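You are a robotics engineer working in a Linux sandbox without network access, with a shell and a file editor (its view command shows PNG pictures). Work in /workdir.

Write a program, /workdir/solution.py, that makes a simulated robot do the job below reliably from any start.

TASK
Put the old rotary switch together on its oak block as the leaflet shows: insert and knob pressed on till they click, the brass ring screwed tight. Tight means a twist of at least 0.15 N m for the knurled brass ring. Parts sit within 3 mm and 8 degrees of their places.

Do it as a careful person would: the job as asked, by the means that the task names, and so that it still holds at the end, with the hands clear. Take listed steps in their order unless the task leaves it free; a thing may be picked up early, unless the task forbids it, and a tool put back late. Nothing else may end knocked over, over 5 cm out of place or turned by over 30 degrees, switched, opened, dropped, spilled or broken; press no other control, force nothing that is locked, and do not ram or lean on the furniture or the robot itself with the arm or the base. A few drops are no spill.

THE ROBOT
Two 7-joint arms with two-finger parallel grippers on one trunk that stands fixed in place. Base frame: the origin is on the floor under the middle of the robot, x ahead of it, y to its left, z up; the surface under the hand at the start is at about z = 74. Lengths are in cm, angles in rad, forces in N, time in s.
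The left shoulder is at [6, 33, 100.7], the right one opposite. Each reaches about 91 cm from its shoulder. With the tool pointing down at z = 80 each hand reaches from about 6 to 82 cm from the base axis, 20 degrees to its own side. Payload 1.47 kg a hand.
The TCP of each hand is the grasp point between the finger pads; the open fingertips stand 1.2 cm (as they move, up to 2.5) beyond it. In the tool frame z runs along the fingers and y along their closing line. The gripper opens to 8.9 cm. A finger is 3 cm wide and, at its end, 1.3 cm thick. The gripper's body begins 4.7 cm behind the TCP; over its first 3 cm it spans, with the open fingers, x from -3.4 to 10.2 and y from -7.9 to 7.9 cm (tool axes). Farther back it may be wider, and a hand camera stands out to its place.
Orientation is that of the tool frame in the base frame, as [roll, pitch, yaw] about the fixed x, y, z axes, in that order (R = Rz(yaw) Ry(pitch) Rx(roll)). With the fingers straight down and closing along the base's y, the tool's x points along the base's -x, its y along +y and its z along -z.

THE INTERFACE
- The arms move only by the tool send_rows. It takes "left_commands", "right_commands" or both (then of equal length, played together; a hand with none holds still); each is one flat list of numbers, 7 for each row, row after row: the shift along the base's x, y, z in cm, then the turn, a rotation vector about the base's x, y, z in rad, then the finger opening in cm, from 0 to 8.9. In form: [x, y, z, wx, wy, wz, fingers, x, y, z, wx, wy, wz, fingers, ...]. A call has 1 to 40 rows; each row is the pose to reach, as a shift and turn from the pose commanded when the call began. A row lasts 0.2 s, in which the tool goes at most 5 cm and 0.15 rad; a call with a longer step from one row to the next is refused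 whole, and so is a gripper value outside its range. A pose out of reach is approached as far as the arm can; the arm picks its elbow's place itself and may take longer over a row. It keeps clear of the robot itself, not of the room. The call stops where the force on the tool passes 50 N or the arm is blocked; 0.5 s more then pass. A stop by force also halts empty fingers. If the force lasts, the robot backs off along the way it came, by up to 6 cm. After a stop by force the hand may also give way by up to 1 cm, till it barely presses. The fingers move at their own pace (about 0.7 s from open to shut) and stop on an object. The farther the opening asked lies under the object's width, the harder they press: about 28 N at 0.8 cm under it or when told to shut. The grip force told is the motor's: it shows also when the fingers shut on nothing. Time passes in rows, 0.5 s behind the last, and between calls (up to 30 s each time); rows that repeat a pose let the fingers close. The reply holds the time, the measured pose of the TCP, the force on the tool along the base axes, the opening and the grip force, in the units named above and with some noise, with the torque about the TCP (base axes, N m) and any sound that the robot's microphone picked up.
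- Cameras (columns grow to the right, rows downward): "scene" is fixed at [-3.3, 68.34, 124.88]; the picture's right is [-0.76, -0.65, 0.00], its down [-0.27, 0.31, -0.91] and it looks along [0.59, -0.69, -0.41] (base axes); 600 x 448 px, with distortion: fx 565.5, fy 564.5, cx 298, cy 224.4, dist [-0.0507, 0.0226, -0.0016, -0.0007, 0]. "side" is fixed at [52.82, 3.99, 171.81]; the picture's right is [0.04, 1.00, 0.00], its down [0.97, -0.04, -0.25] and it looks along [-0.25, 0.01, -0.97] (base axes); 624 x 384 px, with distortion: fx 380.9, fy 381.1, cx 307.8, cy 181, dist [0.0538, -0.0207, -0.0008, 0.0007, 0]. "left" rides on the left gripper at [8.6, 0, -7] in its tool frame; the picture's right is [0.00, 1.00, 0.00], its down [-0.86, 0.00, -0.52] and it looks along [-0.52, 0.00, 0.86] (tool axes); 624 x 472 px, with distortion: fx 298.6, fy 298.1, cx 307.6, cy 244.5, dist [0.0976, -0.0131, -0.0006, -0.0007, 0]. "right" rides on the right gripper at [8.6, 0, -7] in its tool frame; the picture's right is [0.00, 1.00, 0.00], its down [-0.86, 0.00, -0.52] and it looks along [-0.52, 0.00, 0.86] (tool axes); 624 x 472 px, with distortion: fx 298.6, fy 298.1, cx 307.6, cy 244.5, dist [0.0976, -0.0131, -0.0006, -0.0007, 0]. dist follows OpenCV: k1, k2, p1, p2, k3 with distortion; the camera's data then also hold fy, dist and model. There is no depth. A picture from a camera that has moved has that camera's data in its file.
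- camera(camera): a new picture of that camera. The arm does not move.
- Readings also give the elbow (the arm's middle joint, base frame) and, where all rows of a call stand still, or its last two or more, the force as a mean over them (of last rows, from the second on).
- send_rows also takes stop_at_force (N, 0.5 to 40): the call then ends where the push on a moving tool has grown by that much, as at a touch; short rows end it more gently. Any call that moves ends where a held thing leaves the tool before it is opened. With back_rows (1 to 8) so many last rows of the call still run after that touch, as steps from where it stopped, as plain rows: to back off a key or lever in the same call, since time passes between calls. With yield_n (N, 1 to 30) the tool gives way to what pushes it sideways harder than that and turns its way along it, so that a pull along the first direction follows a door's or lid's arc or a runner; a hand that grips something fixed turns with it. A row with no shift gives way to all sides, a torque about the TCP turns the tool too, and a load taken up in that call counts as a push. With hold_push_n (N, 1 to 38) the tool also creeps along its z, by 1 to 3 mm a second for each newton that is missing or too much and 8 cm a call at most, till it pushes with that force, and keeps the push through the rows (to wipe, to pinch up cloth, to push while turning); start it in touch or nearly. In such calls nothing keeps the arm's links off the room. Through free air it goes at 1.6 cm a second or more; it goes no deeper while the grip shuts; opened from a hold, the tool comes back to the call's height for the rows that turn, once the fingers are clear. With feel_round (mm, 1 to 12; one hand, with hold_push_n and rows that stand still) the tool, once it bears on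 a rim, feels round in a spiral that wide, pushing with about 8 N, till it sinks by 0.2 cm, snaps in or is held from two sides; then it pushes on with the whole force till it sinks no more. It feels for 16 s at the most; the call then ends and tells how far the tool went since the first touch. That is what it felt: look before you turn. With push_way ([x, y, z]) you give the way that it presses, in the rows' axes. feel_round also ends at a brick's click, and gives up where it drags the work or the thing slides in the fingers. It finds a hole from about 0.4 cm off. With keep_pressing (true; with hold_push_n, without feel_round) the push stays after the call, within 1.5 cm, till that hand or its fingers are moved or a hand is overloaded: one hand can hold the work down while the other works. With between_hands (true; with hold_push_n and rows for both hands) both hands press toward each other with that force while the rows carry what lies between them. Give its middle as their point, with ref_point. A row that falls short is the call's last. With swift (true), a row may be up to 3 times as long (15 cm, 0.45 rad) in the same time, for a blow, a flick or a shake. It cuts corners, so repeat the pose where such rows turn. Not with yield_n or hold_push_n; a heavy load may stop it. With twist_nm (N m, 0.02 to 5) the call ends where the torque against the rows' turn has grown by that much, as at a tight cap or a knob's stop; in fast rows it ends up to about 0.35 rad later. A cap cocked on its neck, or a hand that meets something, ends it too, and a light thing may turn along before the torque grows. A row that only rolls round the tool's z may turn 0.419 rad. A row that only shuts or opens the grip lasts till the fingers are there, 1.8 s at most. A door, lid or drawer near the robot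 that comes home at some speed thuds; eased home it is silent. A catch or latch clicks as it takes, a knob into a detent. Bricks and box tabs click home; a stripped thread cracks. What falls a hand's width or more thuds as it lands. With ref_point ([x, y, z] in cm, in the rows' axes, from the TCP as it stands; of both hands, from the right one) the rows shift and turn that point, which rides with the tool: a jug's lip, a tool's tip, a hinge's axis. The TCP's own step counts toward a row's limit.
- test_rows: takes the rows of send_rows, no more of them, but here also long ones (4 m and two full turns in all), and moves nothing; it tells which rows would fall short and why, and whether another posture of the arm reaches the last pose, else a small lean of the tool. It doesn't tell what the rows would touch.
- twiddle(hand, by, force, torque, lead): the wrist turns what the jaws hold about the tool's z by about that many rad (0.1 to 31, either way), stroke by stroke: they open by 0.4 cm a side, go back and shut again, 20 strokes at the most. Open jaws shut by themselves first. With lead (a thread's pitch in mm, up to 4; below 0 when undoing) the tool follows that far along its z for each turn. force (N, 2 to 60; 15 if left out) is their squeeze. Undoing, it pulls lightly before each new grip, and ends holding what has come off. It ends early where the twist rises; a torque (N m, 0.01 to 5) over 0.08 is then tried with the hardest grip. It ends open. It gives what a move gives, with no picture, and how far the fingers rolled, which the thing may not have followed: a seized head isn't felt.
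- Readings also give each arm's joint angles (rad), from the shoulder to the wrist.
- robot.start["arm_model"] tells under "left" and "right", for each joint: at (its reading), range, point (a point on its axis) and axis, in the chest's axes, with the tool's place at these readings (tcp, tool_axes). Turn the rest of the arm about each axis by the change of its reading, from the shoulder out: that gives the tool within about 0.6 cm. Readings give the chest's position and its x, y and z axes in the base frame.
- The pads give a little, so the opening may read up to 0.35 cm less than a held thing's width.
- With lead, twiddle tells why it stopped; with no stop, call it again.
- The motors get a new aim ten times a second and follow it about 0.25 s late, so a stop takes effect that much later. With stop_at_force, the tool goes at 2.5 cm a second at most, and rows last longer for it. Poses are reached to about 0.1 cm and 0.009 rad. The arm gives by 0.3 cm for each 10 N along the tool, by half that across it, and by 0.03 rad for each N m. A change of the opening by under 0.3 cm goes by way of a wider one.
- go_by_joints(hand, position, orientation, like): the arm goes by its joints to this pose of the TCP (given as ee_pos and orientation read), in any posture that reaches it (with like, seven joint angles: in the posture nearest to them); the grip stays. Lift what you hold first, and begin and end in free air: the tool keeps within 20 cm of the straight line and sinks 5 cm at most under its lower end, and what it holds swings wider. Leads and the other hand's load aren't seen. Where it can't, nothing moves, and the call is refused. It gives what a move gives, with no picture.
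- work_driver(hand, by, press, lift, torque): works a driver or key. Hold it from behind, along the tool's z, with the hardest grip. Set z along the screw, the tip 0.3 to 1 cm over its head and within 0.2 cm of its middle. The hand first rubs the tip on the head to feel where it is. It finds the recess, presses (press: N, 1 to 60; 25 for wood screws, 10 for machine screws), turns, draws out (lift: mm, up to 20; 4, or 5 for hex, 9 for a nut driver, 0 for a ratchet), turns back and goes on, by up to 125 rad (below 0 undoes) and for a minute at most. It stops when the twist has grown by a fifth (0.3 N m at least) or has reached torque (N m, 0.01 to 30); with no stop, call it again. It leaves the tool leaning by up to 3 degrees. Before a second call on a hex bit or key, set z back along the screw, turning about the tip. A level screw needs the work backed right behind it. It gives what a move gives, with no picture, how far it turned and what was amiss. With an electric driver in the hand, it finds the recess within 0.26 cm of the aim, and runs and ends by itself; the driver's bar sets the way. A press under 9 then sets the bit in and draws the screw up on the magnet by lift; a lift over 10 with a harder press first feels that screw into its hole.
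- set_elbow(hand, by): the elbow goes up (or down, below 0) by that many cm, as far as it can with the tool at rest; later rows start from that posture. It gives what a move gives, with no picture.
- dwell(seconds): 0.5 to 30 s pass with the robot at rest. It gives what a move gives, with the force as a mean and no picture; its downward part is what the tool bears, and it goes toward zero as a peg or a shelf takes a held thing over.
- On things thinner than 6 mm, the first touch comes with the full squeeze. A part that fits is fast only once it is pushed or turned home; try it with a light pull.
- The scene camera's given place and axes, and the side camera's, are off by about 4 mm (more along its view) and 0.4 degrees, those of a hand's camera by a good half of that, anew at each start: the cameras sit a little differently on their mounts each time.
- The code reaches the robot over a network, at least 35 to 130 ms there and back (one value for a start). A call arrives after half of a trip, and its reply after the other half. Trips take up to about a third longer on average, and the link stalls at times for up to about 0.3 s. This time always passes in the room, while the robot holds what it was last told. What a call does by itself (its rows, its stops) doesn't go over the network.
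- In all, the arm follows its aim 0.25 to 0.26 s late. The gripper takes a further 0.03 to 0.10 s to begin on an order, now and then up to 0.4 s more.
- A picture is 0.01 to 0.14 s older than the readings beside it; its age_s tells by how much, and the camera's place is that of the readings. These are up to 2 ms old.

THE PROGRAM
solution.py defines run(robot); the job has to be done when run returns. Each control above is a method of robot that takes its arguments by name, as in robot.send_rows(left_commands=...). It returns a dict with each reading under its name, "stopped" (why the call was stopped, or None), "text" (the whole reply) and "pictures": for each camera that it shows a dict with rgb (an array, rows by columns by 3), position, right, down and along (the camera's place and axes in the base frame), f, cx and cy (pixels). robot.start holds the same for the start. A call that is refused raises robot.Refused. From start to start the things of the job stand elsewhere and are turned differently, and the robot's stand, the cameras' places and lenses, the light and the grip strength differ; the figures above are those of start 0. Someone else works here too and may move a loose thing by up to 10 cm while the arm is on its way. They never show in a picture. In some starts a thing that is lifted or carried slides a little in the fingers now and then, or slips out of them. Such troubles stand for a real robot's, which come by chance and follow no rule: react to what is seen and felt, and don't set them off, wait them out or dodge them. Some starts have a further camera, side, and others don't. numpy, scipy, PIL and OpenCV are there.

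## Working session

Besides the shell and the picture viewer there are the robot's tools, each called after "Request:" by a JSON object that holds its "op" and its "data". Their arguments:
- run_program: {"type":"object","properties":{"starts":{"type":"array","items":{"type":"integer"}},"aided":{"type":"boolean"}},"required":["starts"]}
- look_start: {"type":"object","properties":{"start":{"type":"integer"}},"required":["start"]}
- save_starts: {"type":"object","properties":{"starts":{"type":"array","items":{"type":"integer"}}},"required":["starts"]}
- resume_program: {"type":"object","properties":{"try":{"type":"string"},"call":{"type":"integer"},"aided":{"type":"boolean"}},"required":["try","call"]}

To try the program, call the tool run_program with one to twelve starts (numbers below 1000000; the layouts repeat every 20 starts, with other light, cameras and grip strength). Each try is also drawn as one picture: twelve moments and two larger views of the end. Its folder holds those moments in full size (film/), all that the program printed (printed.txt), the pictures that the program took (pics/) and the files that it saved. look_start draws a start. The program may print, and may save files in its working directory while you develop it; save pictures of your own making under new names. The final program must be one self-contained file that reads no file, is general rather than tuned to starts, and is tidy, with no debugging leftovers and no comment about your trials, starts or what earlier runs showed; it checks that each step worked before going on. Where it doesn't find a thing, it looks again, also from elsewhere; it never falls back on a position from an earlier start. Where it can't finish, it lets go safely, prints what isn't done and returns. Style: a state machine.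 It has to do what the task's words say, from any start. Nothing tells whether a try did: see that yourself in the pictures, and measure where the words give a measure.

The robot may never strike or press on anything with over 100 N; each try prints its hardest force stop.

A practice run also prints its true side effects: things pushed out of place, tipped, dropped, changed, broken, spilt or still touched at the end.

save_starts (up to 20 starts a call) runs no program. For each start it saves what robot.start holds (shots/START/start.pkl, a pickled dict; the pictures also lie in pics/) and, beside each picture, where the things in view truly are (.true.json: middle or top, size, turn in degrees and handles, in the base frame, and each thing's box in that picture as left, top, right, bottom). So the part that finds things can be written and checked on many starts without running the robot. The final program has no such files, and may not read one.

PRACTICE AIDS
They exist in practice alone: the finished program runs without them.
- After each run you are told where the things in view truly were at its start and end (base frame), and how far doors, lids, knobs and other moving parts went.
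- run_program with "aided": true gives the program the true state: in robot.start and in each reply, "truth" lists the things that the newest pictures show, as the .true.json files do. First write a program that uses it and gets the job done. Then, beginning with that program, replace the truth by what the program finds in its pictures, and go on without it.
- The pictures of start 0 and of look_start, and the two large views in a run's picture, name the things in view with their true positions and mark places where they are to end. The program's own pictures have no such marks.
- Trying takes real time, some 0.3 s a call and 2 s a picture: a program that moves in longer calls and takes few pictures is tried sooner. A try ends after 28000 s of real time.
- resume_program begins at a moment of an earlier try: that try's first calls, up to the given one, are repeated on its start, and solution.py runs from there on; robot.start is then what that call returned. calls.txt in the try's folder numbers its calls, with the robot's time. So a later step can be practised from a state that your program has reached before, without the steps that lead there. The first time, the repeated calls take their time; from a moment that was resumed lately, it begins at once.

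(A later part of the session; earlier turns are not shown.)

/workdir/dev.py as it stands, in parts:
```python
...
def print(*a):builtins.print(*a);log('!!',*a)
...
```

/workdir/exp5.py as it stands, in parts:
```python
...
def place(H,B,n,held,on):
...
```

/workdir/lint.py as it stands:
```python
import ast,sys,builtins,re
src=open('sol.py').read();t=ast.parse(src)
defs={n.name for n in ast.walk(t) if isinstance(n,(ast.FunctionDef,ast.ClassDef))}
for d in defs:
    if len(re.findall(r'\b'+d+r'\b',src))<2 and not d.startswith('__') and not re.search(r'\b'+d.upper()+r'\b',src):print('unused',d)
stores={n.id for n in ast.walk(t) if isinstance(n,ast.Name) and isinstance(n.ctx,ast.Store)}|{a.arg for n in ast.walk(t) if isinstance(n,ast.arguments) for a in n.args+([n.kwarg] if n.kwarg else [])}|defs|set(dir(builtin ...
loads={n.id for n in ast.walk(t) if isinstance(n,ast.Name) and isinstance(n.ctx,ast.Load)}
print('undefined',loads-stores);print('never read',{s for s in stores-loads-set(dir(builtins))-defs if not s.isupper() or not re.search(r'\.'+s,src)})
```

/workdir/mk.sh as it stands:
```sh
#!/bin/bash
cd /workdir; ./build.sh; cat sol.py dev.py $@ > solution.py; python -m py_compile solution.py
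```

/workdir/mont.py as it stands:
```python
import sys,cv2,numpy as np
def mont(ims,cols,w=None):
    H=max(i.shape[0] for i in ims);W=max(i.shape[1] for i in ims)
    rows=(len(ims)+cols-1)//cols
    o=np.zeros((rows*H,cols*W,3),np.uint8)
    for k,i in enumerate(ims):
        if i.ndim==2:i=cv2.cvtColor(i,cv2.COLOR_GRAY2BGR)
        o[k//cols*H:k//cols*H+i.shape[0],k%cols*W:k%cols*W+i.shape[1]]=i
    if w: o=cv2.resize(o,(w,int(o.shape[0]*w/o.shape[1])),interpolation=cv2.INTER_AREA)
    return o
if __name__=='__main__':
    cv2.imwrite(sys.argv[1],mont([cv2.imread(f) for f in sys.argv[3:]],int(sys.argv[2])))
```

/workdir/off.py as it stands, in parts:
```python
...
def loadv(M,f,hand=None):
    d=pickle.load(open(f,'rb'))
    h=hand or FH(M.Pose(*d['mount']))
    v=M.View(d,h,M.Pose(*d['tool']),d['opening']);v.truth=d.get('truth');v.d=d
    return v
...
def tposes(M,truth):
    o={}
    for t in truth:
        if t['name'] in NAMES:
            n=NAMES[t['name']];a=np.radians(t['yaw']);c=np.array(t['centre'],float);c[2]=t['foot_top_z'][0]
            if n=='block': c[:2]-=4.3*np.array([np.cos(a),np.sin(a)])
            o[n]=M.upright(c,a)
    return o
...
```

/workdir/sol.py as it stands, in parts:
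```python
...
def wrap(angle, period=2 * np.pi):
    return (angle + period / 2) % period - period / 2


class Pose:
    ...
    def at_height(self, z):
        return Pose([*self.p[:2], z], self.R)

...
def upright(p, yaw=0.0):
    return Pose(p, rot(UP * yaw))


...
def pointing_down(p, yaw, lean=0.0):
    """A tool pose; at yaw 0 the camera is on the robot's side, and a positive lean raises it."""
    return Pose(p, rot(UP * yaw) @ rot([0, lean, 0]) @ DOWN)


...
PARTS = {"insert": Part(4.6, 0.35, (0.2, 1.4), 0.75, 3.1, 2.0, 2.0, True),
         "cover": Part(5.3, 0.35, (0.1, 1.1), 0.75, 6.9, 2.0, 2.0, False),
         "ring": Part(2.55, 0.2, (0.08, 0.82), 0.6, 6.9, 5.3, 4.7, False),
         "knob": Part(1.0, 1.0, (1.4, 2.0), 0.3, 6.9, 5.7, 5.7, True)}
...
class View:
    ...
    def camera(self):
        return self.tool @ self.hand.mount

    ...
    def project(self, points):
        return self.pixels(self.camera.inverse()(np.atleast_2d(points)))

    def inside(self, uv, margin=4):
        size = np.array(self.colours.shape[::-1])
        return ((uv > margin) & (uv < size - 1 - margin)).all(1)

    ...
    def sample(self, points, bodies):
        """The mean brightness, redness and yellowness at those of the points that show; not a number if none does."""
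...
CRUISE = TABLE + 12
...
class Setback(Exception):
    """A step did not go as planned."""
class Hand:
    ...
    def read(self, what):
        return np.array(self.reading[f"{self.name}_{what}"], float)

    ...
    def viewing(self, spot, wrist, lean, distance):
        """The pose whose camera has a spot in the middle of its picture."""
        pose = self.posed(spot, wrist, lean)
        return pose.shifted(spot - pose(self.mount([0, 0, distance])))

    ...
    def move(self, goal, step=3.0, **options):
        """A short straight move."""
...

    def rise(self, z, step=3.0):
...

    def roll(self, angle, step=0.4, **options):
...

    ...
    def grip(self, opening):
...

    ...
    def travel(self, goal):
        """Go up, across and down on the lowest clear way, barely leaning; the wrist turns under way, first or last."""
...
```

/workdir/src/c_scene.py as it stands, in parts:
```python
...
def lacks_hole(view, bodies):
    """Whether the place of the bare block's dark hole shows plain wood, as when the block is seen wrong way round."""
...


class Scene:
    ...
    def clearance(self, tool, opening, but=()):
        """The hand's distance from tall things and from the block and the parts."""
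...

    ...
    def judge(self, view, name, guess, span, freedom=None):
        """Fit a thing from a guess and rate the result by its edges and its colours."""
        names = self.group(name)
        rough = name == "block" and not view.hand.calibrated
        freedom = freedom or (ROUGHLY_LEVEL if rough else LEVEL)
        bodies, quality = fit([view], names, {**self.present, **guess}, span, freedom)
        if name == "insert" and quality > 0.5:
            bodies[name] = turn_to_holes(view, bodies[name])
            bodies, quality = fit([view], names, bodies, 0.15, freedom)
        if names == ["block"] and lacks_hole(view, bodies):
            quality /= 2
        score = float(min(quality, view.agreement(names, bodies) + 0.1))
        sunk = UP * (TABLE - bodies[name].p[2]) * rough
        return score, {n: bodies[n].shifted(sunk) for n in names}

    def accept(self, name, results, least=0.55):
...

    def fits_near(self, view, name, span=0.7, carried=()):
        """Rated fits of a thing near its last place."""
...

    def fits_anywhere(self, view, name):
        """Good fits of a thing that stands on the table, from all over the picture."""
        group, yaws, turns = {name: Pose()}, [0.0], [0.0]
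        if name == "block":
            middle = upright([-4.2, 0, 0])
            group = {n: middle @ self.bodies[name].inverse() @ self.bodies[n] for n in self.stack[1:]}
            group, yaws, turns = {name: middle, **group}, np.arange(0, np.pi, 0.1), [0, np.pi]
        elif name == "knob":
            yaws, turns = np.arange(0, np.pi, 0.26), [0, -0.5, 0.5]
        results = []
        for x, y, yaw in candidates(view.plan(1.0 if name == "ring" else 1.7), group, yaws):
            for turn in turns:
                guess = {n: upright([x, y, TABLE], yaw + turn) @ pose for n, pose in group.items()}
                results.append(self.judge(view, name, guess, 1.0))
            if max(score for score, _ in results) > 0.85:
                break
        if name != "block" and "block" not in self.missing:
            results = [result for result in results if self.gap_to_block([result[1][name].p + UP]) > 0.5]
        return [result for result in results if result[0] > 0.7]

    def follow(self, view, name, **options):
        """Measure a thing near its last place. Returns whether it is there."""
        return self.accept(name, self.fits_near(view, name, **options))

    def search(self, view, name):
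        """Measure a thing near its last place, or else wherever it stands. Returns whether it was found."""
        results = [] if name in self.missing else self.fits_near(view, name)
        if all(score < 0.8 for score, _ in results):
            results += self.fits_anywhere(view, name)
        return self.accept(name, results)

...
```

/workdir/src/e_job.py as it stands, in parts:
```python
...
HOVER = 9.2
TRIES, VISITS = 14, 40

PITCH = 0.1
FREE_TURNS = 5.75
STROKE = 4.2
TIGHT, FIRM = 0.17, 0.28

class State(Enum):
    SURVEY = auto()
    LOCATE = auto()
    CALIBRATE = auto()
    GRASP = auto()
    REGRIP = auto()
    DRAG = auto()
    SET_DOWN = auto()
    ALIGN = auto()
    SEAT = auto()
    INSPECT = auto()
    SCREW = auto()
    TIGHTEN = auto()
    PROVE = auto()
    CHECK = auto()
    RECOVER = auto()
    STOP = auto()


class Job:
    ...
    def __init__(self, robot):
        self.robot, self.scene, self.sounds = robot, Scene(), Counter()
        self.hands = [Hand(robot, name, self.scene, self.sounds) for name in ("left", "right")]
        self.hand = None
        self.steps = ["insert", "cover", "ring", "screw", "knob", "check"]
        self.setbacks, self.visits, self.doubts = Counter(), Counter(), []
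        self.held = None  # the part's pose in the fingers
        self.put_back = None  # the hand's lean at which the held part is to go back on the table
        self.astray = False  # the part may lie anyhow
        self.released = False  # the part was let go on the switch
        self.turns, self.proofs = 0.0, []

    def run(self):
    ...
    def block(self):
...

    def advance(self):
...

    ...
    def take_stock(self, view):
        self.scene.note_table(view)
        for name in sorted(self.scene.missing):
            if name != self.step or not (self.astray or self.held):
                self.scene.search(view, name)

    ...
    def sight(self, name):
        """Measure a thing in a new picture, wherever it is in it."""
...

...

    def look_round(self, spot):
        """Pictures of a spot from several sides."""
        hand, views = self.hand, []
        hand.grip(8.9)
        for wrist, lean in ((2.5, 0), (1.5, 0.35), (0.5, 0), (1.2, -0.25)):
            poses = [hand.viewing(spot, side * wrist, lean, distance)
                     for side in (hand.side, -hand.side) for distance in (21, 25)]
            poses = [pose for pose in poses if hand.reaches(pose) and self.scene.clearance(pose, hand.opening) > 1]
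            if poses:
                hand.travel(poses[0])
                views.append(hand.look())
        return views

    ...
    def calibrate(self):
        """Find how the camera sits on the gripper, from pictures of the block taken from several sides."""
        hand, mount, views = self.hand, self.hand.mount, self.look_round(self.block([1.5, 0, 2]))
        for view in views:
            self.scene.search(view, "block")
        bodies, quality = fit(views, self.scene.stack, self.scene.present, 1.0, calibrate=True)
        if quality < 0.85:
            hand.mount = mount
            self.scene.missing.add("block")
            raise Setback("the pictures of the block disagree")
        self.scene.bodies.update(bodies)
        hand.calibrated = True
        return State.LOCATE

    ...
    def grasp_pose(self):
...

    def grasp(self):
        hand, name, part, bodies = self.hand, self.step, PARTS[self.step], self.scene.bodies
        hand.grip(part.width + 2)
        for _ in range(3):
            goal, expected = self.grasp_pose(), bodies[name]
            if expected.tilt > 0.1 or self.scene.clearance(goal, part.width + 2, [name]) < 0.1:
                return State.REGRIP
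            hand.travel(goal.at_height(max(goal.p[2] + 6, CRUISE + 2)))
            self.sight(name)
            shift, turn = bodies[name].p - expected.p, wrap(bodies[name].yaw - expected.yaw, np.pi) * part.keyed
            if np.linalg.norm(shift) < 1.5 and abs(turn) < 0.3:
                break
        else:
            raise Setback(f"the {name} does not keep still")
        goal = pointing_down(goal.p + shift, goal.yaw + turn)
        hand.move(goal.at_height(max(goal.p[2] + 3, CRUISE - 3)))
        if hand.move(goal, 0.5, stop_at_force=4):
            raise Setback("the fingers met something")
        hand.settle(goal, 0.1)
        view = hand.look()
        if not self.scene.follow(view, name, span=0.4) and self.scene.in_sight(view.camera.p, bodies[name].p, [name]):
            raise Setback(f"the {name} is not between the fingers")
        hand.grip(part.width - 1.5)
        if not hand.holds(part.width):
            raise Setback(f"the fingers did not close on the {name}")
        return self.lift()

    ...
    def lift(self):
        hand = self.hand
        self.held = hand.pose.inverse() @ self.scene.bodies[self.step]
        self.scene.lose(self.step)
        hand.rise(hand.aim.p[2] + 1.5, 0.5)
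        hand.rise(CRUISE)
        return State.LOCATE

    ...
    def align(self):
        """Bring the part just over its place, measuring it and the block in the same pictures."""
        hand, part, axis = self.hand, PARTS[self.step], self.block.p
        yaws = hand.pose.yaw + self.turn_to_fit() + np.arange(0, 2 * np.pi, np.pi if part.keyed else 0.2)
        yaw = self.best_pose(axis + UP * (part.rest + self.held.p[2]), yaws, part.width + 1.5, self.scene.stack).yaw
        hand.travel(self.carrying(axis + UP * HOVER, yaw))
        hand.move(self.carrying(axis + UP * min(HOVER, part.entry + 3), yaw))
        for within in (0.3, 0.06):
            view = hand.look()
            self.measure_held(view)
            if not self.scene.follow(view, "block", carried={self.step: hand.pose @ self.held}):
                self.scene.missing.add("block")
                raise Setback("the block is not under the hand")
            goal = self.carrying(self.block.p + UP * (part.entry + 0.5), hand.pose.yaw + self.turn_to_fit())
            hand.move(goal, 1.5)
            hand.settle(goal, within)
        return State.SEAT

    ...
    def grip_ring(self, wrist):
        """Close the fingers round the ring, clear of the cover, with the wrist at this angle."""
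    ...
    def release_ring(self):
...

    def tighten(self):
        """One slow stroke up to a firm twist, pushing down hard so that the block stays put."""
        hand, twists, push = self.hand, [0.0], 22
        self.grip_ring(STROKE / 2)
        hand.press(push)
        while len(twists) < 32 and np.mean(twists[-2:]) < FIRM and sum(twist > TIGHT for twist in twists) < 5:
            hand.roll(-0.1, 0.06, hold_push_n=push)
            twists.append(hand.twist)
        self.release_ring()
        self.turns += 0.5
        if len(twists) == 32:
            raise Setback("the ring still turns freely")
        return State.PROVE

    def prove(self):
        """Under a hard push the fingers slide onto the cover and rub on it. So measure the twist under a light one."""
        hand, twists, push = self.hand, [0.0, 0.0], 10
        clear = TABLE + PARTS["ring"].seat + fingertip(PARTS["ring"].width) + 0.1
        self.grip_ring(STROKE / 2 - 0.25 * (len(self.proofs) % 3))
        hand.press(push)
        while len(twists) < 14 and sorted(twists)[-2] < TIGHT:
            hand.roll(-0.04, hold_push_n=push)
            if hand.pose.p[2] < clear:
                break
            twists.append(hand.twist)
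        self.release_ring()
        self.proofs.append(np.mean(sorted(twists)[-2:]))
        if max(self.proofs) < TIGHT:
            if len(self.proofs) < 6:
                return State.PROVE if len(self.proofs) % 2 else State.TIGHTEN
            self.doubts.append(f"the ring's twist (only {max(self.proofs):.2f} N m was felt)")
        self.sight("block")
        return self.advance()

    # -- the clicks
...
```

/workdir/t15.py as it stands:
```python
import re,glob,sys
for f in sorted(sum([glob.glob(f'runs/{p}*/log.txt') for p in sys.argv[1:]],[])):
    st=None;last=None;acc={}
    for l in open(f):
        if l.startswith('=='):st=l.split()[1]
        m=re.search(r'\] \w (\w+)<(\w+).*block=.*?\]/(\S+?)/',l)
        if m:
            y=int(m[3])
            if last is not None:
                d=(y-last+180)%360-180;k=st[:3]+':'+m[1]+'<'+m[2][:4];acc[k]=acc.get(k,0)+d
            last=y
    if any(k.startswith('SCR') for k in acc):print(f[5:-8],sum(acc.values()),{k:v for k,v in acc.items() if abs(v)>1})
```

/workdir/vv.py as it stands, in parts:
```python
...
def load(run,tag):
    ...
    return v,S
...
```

```bash
cd /workdir && cp sol.py solution.py && cat > t18.py <<'E'
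import glob,re,numpy as np
for f in sorted(glob.glob('runs/*/log.txt')):
    last={};st=''
    for i,l in enumerate(open(f)):
        if l.startswith('=='):st=l.strip()[:22]
        if l.startswith('DROP'):break
        for n,p in re.findall(r' (block|insert|cover|ring|knob)=\[([^]]*)\]',l):
            p=np.array(eval(p))
            if n in last and np.linalg.norm((p-last[n])[:2])>1.5 and abs(p[2]-74)<.1 and abs(last[n][2]-74)<.1:
                print(f[5:-8],i,st,n,np.round(np.linalg.norm((p-last[n])[:2]),1),l.split()[2])
            last[n]=p
E
python t18.py | tail -40; cat t13.py | head -60
```

```text
032_start13 41 == GRASP insert clicks insert 8.0 move<grasp
033_start1 44 == GRASP insert clicks insert 5.6 move<grasp
034_start108 52 == GRASP insert clicks insert 7.4 move<grasp
034_start110 43 == GRASP insert clicks insert 7.4 move<grasp
036_start128 74 == GRASP insert clicks insert 7.8 move<grasp
036_start138 50 == GRASP insert clicks insert 8.6 move<grasp
036_start139 43 == GRASP insert clicks insert 5.7 move<grasp
038_start201 90 == GRASP insert clicks insert 5.6 move<grasp
038_start202 48 == GRASP insert clicks insert 7.4 move<grasp
038_start206 45 == GRASP insert clicks insert 7.2 move<grasp
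038_start208 145 == GRASP ring clicks 1 ring 7.4 move<grasp
038_start209 92 == GRASP cover clicks  cover 5.3 move<grasp
038_start210 45 == GRASP insert clicks insert 6.0 move<grasp
import sys,glob,pickle,numpy as np,cv2,sol as M,vv,off
from scipy.optimize import least_squares
np.set_printoptions(precision=3,suppress=True,linewidth=200)
for d in sorted(glob.glob('runs/038_*')+glob.glob('runs/036_*')[:6]):
    run=d[5:];fs=sorted(glob.glob(d+'/v*.pkl'));D=[]
    for f in fs[:30]:
        x=pickle.load(open(f,'rb'))
        if x['step']!='insert':break
        D.append((f,x))
    cal=[i for i,(f,x) in enumerate(D) if 'calibrate' in x['who']][:4]
    if not cal or cal[-1]+1>=len(D):continue
    ref=D[cal[-1]+1][1];P=M.Pose(*ref['bodies']['block']);mount=M.Pose(*ref['mount']);Ms=[]
    T=off.tposes(M,ref['truth'])['block']
    for f,x in D[cal[0]:]:
        if x['hand']!=ref['hand'] or not('calibrate' in x['who'] or 'align' in x['who']):continue
        if np.linalg.norm(off.tposes(M,x['truth'])['block'].p-T.p)>0.05:continue
        v=off.loadv(M,f,off.FH(mount));B={'block':P}
        if x['held']:B['insert']=v.tool@M.Pose(*x['held'])
        pts,uv,n=v.outline('block',B,2.5);o,seen=v.edges(uv,n,5)
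        Ms.append((v,pts[seen],(uv+o[:,None]*n)[seen],n[seen],'align' in x['who']))
    f0,d0=Ms[0][0].f.copy(),Ms[0][0].dist.copy()
    def res(q,parts=False):
        q=np.r_[q,np.zeros(13-len(q))];b=M.Pose(P.p+(q[0],q[1],0),M.rot((0,0,q[2]))@P.R);m=mount@M.Pose(q[3:6],M.rot(q[6:9]));out=[]
        for v,p,t,n,al in Ms:
            v.hand.mount=m;v.f=f0*(1+q[9]);v.dist=d0+(q[10],0,0,0,0)
            out.append(((v.project(b(p))+q[11:13]*100-t)*n).sum(1))
        return out if parts else np.concatenate(out)
    print(run,'as is ',np.array([np.percentile(abs(r),90) for r in res([],True)]))
    for k in (9,10,11,13):
        s=least_squares(res,np.zeros(k),loss='cauchy',f_scale=.5,x_scale=np.r_[.1,.1,.01,.1,.1,.1,.01,.01,.01,.01,.01,.01,.01][:k])
        print('   ',k,round(s.cost),np.array([np.percentile(abs(r),90) for r in res(s.x,True)]).round(1),s.x[:2],s.x[3:6],s.x[6:])
```

```bash
cd /workdir && cat off.py && cat > t19.py <<'E'
import sys,glob,pickle,numpy as np,cv2,sol as M,vv,off
from multiprocessing import Pool
def one(f):
    x=pickle.load(open(f,'rb'))
    if x['step']!='insert' or x['held'] or not x.get('truth') or 'stack' not in x or 'insert' in x['stack']:return
    T=off.tposes(M,x['truth']).get('insert')
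    if T is None or abs(T.p[2]-74)>.1:return
    t=[t for t in x['truth'] if 'insert' in t['name']][0]
    if t['tilt']>2:return
    v=off.loadv(M,f)
    if not v.inside(v.project(T(M.CLOUDS['insert']))).all():return
    b,q=M.fit([v],['insert'],{'insert':T},0.7,M.LEVEL)
    if q<.7:return
    P=b['insert'];box=M.box
    pts=[box((-1.51, 1.51), (0,), (1.58,)),box((-1.42, 1.42), (-0.52, 0.52), (1.58,)),box((0,), (-1.55, 1.55), (1.9,)),box((-0.27,0.27),(-1.55,1.55),(1.9,)),box((-0.27,0.27),(-1.8,-1.3,1.3,1.8),(1.85,))]
    ys=np.arange(0,np.pi,0.05);S=[]
    for y in ys:
        p=M.upright(P.p,y);S.append([v.sample(p(a),{'insert':p}) for a in pts])
    S=np.array(S);out=[]
    for k,w in ((2,2),(3,2),(3,1),(3,.5),(4,1),(4,2),(3,0)):
        s=np.nan_to_num(S[:,1,0]-S[:,0,0]+w*(S[:,k,2]-S[:,0,2]),nan=-1e9);y=ys[s.argmax()]
        bb,q=M.fit([v],['insert'],{'insert':M.upright(P.p,y)},0.15,M.LEVEL)
        out.append(np.degrees(M.wrap(bb['insert'].yaw-T.yaw,np.pi)))
    return f,x['who'],np.linalg.norm(v.camera.p-P.p),out
fs=sorted(f for r in('032','033','034','036','038') for f in glob.glob(f'runs/{r}_*/v0[01]*.pkl'))
R=[r for r in Pool(6).map(one,fs) if r]
E=np.array([r[3] for r in R]);D=np.array([r[2] for r in R]);G=np.array(['grasp' in r[1] for r in R])
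for name,m in(('grasp',G),('other',~G)):
    print(name,m.sum(),'>5:',(abs(E[m])>5).sum(0),'>12:',(abs(E[m])>12).sum(0),'>25',(abs(E[m])>25).sum(0))
for r in R:
    if 'grasp' in r[1] and max(np.abs(r[3]))>5:print(r[0],r[1],round(r[2]),np.round(r[3]))
E
time python t19.py | tail -40; nproc
```

```text
import pickle,glob,sys,os
import numpy as np,cv2
from mont import mont
class FH:
    def __init__(s,m): s.mount=m;s.calibrated=False
def loadv(M,f,hand=None):
    d=pickle.load(open(f,'rb'))
    h=hand or FH(M.Pose(*d['mount']))
    v=M.View(d,h,M.Pose(*d['tool']),d['opening']);v.truth=d.get('truth');v.d=d
    return v
NAMES={'oak switch block':'block','porcelain switch insert':'insert','round switch cover':'cover','knurled brass ring':'ring','cream wing knob':'knob'}
def tposes(M,truth):
    o={}
    for t in truth:
        if t['name'] in NAMES:
            n=NAMES[t['name']];a=np.radians(t['yaw']);c=np.array(t['centre'],float);c[2]=t['foot_top_z'][0]
            if n=='block': c[:2]-=4.3*np.array([np.cos(a),np.sin(a)])
            o[n]=M.upright(c,a)
    return o
def draw(v,names,B,n=450,pad=16):
    u=np.vstack([v.outline(k,B)[1] for k in names])
    if not len(u): return np.zeros((n,n,3),np.uint8)
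    lo=u.min(0);hi=u.max(0);m=(lo+hi)/2;k=n/((hi-lo).max()+pad)
    A=np.array([[k,0,n/2-k*m[0]],[0,k,n/2-k*m[1]]])
    im=cv2.warpAffine(np.ascontiguousarray(v.rgb[...,::-1]),A,(n,n),flags=cv2.INTER_CUBIC)
    for q in u: cv2.circle(im,tuple(np.round((A@[*q,1])*8).astype(int).tolist()),9,(255,0,255),-1,cv2.LINE_AA,3)
    return im
grasp 137 >5: [5 0 0 1 0 0 5] >12: [2 0 0 1 0 0 5] >25 [0 0 0 1 0 0 5]
other 349 >5: [14 12 13 16 13 12 17] >12: [10  9 10 12  9  8 13] >25 [ 8  7  8 10  7  6 11]
runs/032_start2/v009.pkl grasp<<module> 13 [ 0.  0.  0. 77.  0.  0. 77.]
runs/032_start6/v009.pkl grasp<<module> 13 [-11.  -2.  -2.  -2.  -2.  -2.  -2.]
runs/033_start16/v009.pkl grasp<<module> 13 [ 13.   1.   1.   1.   1.   1. -78.]
runs/034_start116/v009.pkl grasp<<module> 13 [  2.   2.   2.   2.   2.   2. -76.]
runs/036_start121/v009.pkl grasp<<module> 13 [10.  0.  0.  0.  0.  0.  0.]
runs/036_start136/v009.pkl grasp<<module> 13 [ -1.  -1.  -1.  -1.  -1.  -1. -74.]
runs/038_start202/v016.pkl grasp<<module> 13 [-1. -1. -1. -1. -1. -1. 82.]
runs/038_start206/v016.pkl grasp<<module> 13 [-14.  -2.  -2.  -2.  -2.  -2.  -2.]
runs/038_start209/v009.pkl grasp<<module> 13 [11.  1.  1.  1.  1.  1.  1.]
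2
real	5m30.712s
user	10m9.389s
sys	0m27.428s
```

```bash
cd /workdir && cp -r src src_039 && python - <<'E'
import re
def sub(f,a,b):
    s=open(f).read();assert s.count(a)==1,(f,a,s.count(a));open(f,'w').write(s.replace(a,b))
C,J='src/c_scene.py','src/e_job.py'
sub(C,"box((0,), (-1.55, 1.55), (1.9,))","box((-0.27, 0.27), (-1.55, 1.55), (1.9,))")
sub(C,'if names == ["block"] and lacks_hole(view, bodies):','if list(guess) == ["block"] and lacks_hole(view, bodies):')
sub(C,"def fits_anywhere(self, view, name):","def fits_anywhere(self, view, name, carried=()):")
sub(C,"results.append(self.judge(view, name, guess, 1.0))","results.append(self.judge(view, name, dict(carried, **guess), 1.0))")
sub(C,'''    def follow(self, view, name, **options):
        """Measure a thing near its last place. Returns whether it is there."""
        return self.accept(name, self.fits_near(view, name, **options))

    def search(self, view, name):
        """Measure a thing near its last place, or else wherever it stands. Returns whether it was found."""
        results = [] if name in self.missing else self.fits_near(view, name)
        if all(score < 0.8 for score, _ in results):
            results += self.fits_anywhere(view, name)
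''','''    def follow(self, view, name, span=0.7):
        """Measure a thing near its last place. Returns whether it is there."""
        return self.accept(name, self.fits_near(view, name, span))

    def search(self, view, name, carried=()):
        """Measure a thing near its last place, or else wherever it stands. Returns whether it was found."""
        results = [] if name in self.missing else self.fits_near(view, name, carried=carried)
        if all(score < 0.8 for score, _ in results):
            results += self.fits_anywhere(view, name, carried)
''')
sub(J,'''                hands = [self.hand] if self.held else \\
                    sorted(self.hands, key=lambda hand: hand.distance(spot) - 15 * (hand is self.hand))
''','''                hands = sorted(self.hands, key=lambda hand: hand.distance(spot) - 15 * (hand is self.hand))
''')
sub(J,"if name != self.step or not (self.astray or self.held):","if name != self.step or not self.astray:")
sub(J,'''    def look_round(self, spot):
        """Pictures of a spot from several sides."""
        hand, views = self.hand, []
        hand.grip(8.9)
        for wrist, lean in ((2.5, 0), (1.5, 0.35), (0.5, 0), (1.2, -0.25)):
            poses = [hand.viewing(spot, side * wrist, lean, distance)
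                     for side in (hand.side, -hand.side) for distance in (21, 25)]
''','''    def look_round(self, spot, angles=ALL_ROUND):
        """Pictures of a spot from several sides."""
        hand, views = self.hand, []
        hand.grip(8.9)
        for wrist, lean, distance in angles:
            poses = [hand.viewing(spot, side * wrist, lean, distance + back)
                     for side in (hand.side, -hand.side) for back in (0, 4)]
''')
sub(J,'''TRIES, VISITS = 14, 40
''','''TRIES, VISITS = 14, 40

# The wrist's angle, the lean and the camera's distance for pictures from several sides.
ALL_ROUND = ((2.5, 0, 21), (1.5, 0.35, 21), (0.5, 0, 21), (1.2, -0.25, 21))
CLOSE_UP = ((-0.9, 0, 14), (2.2, 0, 14))
''')
sub(J,'''        hand, mount, views = self.hand, self.hand.mount, self.look_round(self.block([1.5, 0, 2]))
        for view in views:
            self.scene.search(view, "block")
''','''        hand, mount, views = self.hand, self.hand.mount, []
        for angles, spot in ((ALL_ROUND, [1.5, 0, 2]), (CLOSE_UP, [0, 0, 2])):
            for view in self.look_round(self.block(spot), angles):
                self.scene.search(view, "block")
                views.append(view)
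''')
sub(J,'''        for _ in range(3):
            goal, expected = self.grasp_pose(), bodies[name]
            if expected.tilt > 0.1 or self.scene.clearance(goal, part.width + 2, [name]) < 0.1:
                return State.REGRIP
            hand.travel(goal.at_height(max(goal.p[2] + 6, CRUISE + 2)))
            self.sight(name)
            shift, turn = bodies[name].p - expected.p, wrap(bodies[name].yaw - expected.yaw, np.pi) * part.keyed
            if np.linalg.norm(shift) < 1.5 and abs(turn) < 0.3:
                break
        else:
            raise Setback(f"the {name} does not keep still")
        goal = pointing_down(goal.p + shift, goal.yaw + turn)
        hand.move(goal.at_height(max(goal.p[2] + 3, CRUISE - 3)))
        if hand.move(goal, 0.5, stop_at_force=4):
''','''        goal, expected = self.grasp_pose(), bodies[name]
        if expected.tilt > 0.1 or self.scene.clearance(goal, part.width + 2, [name]) < 0.1:
            return State.REGRIP
        hand.travel(goal.at_height(max(goal.p[2] + 6, CRUISE + 2)))
        for height in (hand.aim.p[2], max(goal.p[2] + 3, CRUISE - 3)):
            if height < hand.aim.p[2]:
                hand.move(goal.at_height(height))
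            self.sight(name)
            shift, turn = bodies[name].p - expected.p, wrap(bodies[name].yaw - expected.yaw, np.pi) * part.keyed
            if np.linalg.norm(shift) > 1.5 or abs(turn) > 0.3:
                return State.GRASP
            goal, expected = pointing_down(goal.p + shift, goal.yaw + turn), bodies[name]
        if hand.move(goal, 0.5, stop_at_force=4):
''')
E
grep -n "def sight" -A8 src/e_job.py
```

```text
105:    def sight(self, name):
106-        """Measure a thing in a new picture, wherever it is in it."""
107-        view = self.hand.look()
108-        if not self.scene.search(view, name):
109-            self.scene.missing.add(name)
110-            raise Setback(f"the {name} is not in sight")
111-        return view
112-
113-    def lookouts(self, name):
```

```bash
cd /workdir && cat t14.py; python t14.py 038 | cut -c1-260; cat runs/039_start208/printed.txt | cut -c1-150 | head -70
```

```text
import re,glob,sys
for f in sorted(sum([glob.glob(f'runs/{p}*/log.txt') for p in sys.argv[1:]],[])):
    out=[];st=None
    for l in open(f):
        if l.startswith('=='):
            st=l.split()[1]
            if st in('PROVE','TIGHTEN'):out.append([st[0]])
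        m=re.search(r'\] \w (\w+)<(\w+)\S* \[\S+ \S+ (\S+)\] y(\S+) F\[.*?, (\S+)\] Tz(\S+) o(\S+) g(\d+).*block=.*?\]/(\S+?)/.*ring=.*?\]/(\S+?)/',l)
        if m and st in('PROVE','TIGHTEN') and (m[1] in('roll','press') and m[2] in('prove','tighten') or m[1]=='grip' and m[2]=='grip_ring' and int(m[8])>5):out[-1].append(m.groups())
    if out:print(f[5:-8])
    for o in out[:5]:
        if len(o)<3:continue
        w=lambda a:(a+180)%360-180
        rel=lambda g:int(g[9])-int(g[8])
        s=f"  {o[0]} g{o[1][7]} o{o[1][6]} ring{w(rel(o[-1])-rel(o[1]))} blk{w(int(o[-1][8])-int(o[1][8]))} hand{w(int(o[-1][3])-int(o[1][3]))} "
        print(s+(' '.join(f"{float(g[2])-81:.2f}/{g[5]}"[1:] for g in o[1:]) if o[0]=='P' else ' '.join(str(round(float(g[5])*100)) for g in o[3:])))
038_start201
  T g28 o2.51 ring-119 blk-2 hand-120 2 -1 5 1 6 6 8 7 9 4 10 9 6 11 9 25 22 24 24 17 22
  P g27 o2.52 ring0 blk-2 hand-7 .66/-0.03 .65/-0.04 .64/0.16 .62/0.22 .61/0.23
038_start202
  T g25 o2.56 ring-101 blk-5 hand-114 6 6 7 9 8 11 11 6 8 7 10 7 8 10 10 14 20 1 38 20
  P g25 o2.58 ring-4 blk-1 hand-25 .68/-0.02 .67/0.06 .65/0.15 .64/0.16 .62/0.15 .56/0.16 .54/0.12 .51/0.1 .47/0.08 .41/0.09 .37/0.06 .32/0.04 .27/-0.05
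  P g25 o2.59 ring-2 blk-2 hand-23 .66/-0.01 .65/0.01 .63/0.08 .60/0.08 .58/0.08 .54/0.04 .48/0.03 .45/0.01 .42/0.08 .39/0.1 .34/0.17 .35/0.2
038_start207
  T g28 o2.61 ring-95 blk-2 hand-97 3 3 4 6 8 6 11 6 10 14 5 7 12 8 16 32 26
  P g28 o2.55 ring-9 blk-1 hand-11 .61/0.02 .61/0.05 .59/0.1 .59/0.1 .58/0.14 .58/0.19 .59/0.2
038_start208
  T g22 o2.56 ring-138 blk-1 hand-137 6 5 6 5 9 10 13 7 10 9 9 9 8 10 14 16 16 15 18 17 24 21 23 25
  P g21 o2.61 ring0 blk0 hand-2 .59/-0.01 .37/-0.01 .28/0.02
  P g22 o2.53 ring0 blk0 hand-5 .67/0.02 .45/-0.1 .36/0.01 .27/0.1
  T g22 o2.6 ring-21 blk-2 hand-45 13 9 17 21 27 25 27 29
  P g22 o2.6 ring0 blk0 hand-7 .66/-0.02 .54/-0.01 .48/0.01 .37/0.01 .28/-0.05
038_start209
  T g28 o2.6 ring-110 blk-3 hand-120 5 6 6 4 7 5 10 7 10 9 7 8 8 9 12 30 22 14 23 20 20
  P g28 o2.49 ring-1 blk-4 hand-11 .63/0.01 .62/-0.05 .60/0.1 .57/0.15 .55/0.15 .53/0.21 .52/0.22
038_start210
  T g25 o2.6 ring-108 blk0 hand-103 4 5 5 6 6 9 4 12 10 7 10 11 13 19 22 23 19 20
  P g25 o2.55 ring0 blk-3 hand-17 .66/0.02 .64/-0.05 .61/0.04 .56/-0.02 .51/0.02 .48/0.1 .45/0.11 .43/0.14 .40/0.17 .36/0.22
start 81.13 F [-0.6, -0.5, 0.6] Tz -0.04 B74.0/49 C76.0/177 I76.0/49 R78.7/106 K74.0/-114 
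fast0 z 81.35 y -91 Fz 0.2 Tz -0.01 o 2.52 B49 C177 R106 stopped in row 6 (right hand): the torque grew by the amount asked; the commanded pose is 
  ease z 81.35 y -91 Fz 2.9 Tz 0.03 o 2.52 B49 C177 R106 
fast1 z 81.38 y -93 Fz -0.2 Tz 0.02 o 2.56 B49 C177 R106 stopped in row 4 (right hand): the torque grew by the amount asked; the commanded pose is 
  ease z 81.37 y -93 Fz 2.8 Tz -0.02 o 2.56 B49 C177 R106 
fast2 z 81.23 y -106 Fz -1.0 Tz 0.04 o 2.6 B51 C179 R107 stopped in row 7 (right hand): the torque grew by the amount asked; the commanded pose is 
  ease z 81.23 y -106 Fz 2.5 Tz -0.01 o 2.6 B51 C179 R107 
fast3 z 81.23 y -119 Fz -0.9 Tz 0.0 o 2.54 B50 C178 R106 stopped in row 8 (right hand): the torque grew by the amount asked; the commanded pose is 
  ease z 81.23 y -119 Fz -0.3 Tz 0.01 o 2.54 B50 C178 R106 
fast4 z 81.22 y -122 Fz 0.3 Tz -0.01 o 2.5 B50 C178 R105 stopped in row 8 (right hand): the torque grew by the amount asked; the commanded pose is 
  ease z 81.22 y -122 Fz 2.3 Tz 0.01 o 2.5 B50 C178 R105 
press z 81.13 y -86 Fz 21.8 Tz 0.03 o 3.3 B50 C178 R105 
rub z 81.18 y -91 Fz 1.3 Tz 0.03 o 3.1 B50 C178 R105 stopped in row 4 (right hand): the held thing left the tool; the commanded pose is now the
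rub z 81.05 y -97 Fz 20.8 Tz 0.15 o 3.26 B50 C178 R105 
rub z 81.06 y -102 Fz 23.4 Tz 0.16 o 3.38 B49 C177 R104 
rub z 81.07 y -108 Fz 22.2 Tz 0.18 o 3.27 B49 C177 R104 
rub z 81.08 y -114 Fz 21.1 Tz 0.16 o 3.27 B49 C177 R104 
rub z 81.08 y -119 Fz 21.0 Tz 0.18 o 3.27 B49 C177 R104 
  ease z 81.2 y -120 Fz 0.2 Tz -0.02 o 3.0 B49 C177 R104 stopped in row 3 (right hand): the held thing left the tool; the commanded pose is now the
press z 81.21 y -46 Fz 23.1 Tz -0.02 o 2.63 B49 C177 R104 
on z 81.2 y -52 Fz 21.4 Tz 0.16 o 2.63 B49 C177 R104 
on z 81.2 y -57 Fz 23.1 Tz 0.13 o 2.56 B49 C177 R104 
on z 81.21 y -63 Fz 21.2 Tz 0.18 o 2.52 B49 C177 R102 
on z 81.2 y -68 Fz 20.9 Tz 0.22 o 2.52 B49 C177 R98 
on z 81.2 y -74 Fz 24.0 Tz 0.24 o 2.52 B49 C176 R93 
on z 81.21 y -80 Fz 20.3 Tz 0.25 o 2.52 B47 C175 R88 
on z 81.21 y -86 Fz 22.5 Tz 0.28 o 2.52 B46 C174 R83 
on z 81.21 y -91 Fz 22.9 Tz 0.24 o 2.56 B46 C174 R78 
on z 81.21 y -97 Fz 19.1 Tz 0.43 o 2.56 B46 C174 R73 
on z 81.19 y -103 Fz 20.2 Tz 0.28 o 2.56 B43 C171 R68 
on z 81.19 y -109 Fz 22.9 Tz 0.2 o 2.58 B43 C171 R68 
on z 81.2 y -114 Fz 24.0 Tz 0.17 o 2.58 B43 C171 R67 
on z 81.2 y -120 Fz 21.9 Tz 0.18 o 2.56 B43 C171 R67 
on z 81.2 y -126 Fz 21.7 Tz 0.12 o 2.49 B43 C171 R67 
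on z 81.2 y -131 Fz 22.2 Tz 0.31 o 2.49 B43 C170 R66 
on z 81.19 y -137 Fz 22.6 Tz 0.24 o 2.57 B43 C170 R65 
on z 81.2 y -143 Fz 19.7 Tz 0.22 o 2.59 B43 C170 R65 
on z 81.2 y -149 Fz 21.3 Tz 0.16 o 2.59 B43 C170 R64 
on z 81.18 y -154 Fz 23.0 Tz 0.14 o 2.55 B43 C170 R64 
on z 81.19 y -160 Fz 21.2 Tz 0.14 o 2.53 B43 C170 R64 
on z 81.2 y -166 Fz 19.6 Tz 0.26 o 2.53 B41 C168 R62 
on z 81.2 y -171 Fz 22.2 Tz 0.22 o 2.56 B41 C168 R61 
on z 81.2 y -177 Fz 20.8 Tz 0.18 o 2.6 B41 C168 R61 
on z 81.2 y 177 Fz 20.3 Tz 0.2 o 2.6 B41 C168 R60 
  ease z 81.21 y 177 Fz 2.9 Tz 0.02 o 2.6 B40 C167 R60 
```

```bash
cd /workdir && python t15.py 038 | cut -c1-250; python t15.py 036 | cut -c1-250
```

```text
038_start201 -5 {'TIG:roll<tigh': -2, 'PRO:roll<prov': -2}
038_start202 -17 {'SCR:roll<scre': -4, 'TIG:roll<tigh': -6, 'PRO:roll<prov': -4}
038_start207 -8 {'SEA:move<seat': -2, 'SCR:roll<scre': -2, 'TIG:roll<tigh': -2}
038_start208 -8 {'SCR:roll<scre': -2, 'TIG:roll<tigh': -4, 'TIG:press<rele': -3}
038_start209 -13 {'SCR:roll<scre': -5, 'TIG:roll<tigh': -2, 'PRO:roll<prov': -4}
038_start210 -5 {'PRO:roll<prov': -3}
036_start128 -10 {'SCR:roll<scre': -2, 'TIG:roll<tigh': -2, 'TIG:grip<rele': -3, 'PRO:press<rele': -2}
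036_start129 -22 {'SCR:grip<grip': -2, 'SCR:roll<scre': -9, 'TIG:press<tigh': -2, 'TIG:roll<tigh': -9, 'TIG:grip<rele': 2}
036_start135 -8 {'PRO:roll<prov': -3}
036_start137 -7 {'SCR:roll<scre': -3, 'TIG:roll<tigh': -2, 'PRO:roll<prov': -2}
```

```bash
cd /workdir && python - <<'E'
def sub(f,a,b):
    s=open(f).read();assert s.count(a)==1,(f,a,s.count(a));open(f,'w').write(s.replace(a,b))
C,J='src/c_scene.py','src/e_job.py'
sub(J,'''            if not self.scene.follow(view, "block", carried={self.step: hand.pose @ self.held}):
                self.scene.missing.add("block")
                raise Setback("the block is not under the hand")
''','''            if not self.scene.search(view, "block", {self.step: hand.pose @ self.held}):
                self.scene.missing.add("block")
                self.put_back = 0.0
                raise Setback("the block is not under the hand")
            if np.linalg.norm(self.block.p - axis) > 1.5:
                return State.LOCATE
''')
sub(J,'''    PROVE = auto()
''','''    PROVE = auto()
    STRAIGHTEN = auto()
''')
sub(J,'''        self.turns, self.proofs = 0.0, []
''','''        self.heading = None  # the block's yaw before the screwing
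        self.flats = None  # the wrist's angle at which the pads last bore on the ring's knurl
        self.turns, self.proofs = 0.0, []
''')
sub(J,'''        hand = self.hand
        if self.turns > FREE_TURNS - 0.1:
''','''        hand = self.hand
        if self.heading is None:
            self.heading = self.block.yaw
        if self.turns > FREE_TURNS - 0.1:
''')
sub(J,'''            twists.append(hand.twist)
        self.release_ring()
        self.turns += 0.5
''','''            twists.append(hand.twist)
        self.flats = hand.wrist(hand.pose)
        self.release_ring()
        self.turns += 0.5
''')
sub(J,"self.grip_ring(STROKE / 2 - 0.25 * (len(self.proofs) % 3))","self.grip_ring(self.flats + (0.08, 0.25, -0.1)[len(self.proofs) % 3])")
sub(J,'''        if max(self.proofs) < TIGHT:
            if len(self.proofs) < 6:
                return State.PROVE if len(self.proofs) % 2 else State.TIGHTEN
            self.doubts.append(f"the ring's twist (only {max(self.proofs):.2f} N m was felt)")
        self.sight("block")
        return self.advance()
''','''        if max(self.proofs) < TIGHT and len(self.proofs) < 6:
            return State.PROVE if len(self.proofs) % 3 else State.TIGHTEN
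        if max(self.proofs) < REQUIRED:
            self.doubts.append(f"the ring's twist (only {max(self.proofs):.2f} N m was felt)")
        return State.STRAIGHTEN

    def straighten(self):
        """Screwing drags the block round: turn it back by the tight ring, with too little twist to undo that."""
        self.sight("block")
        turn = wrap(self.heading - self.block.yaw)
        if not 0.25 < turn < 1.5 or self.visits[self.step, State.STRAIGHTEN] > 3:
            return self.advance()
        self.grip_ring(self.flats)
        self.hand.roll(turn, 0.04, twist_nm=0.1)
        self.hand.grip(PARTS["ring"].width + 1.3)
        self.hand.rise(CRUISE)
        return State.STRAIGHTEN
''')
sub(J,"TIGHT, FIRM = 0.17, 0.28","REQUIRED, TIGHT, FIRM = 0.15, 0.17, 0.28")
E
./mk.sh && sed -i 's/if not 0.25 < turn < 1.5/if not 0.1 < turn < 1.5/' solution.py && python lint.py
```

```text
undefined set()
never read {'CHECK', '_'}
```

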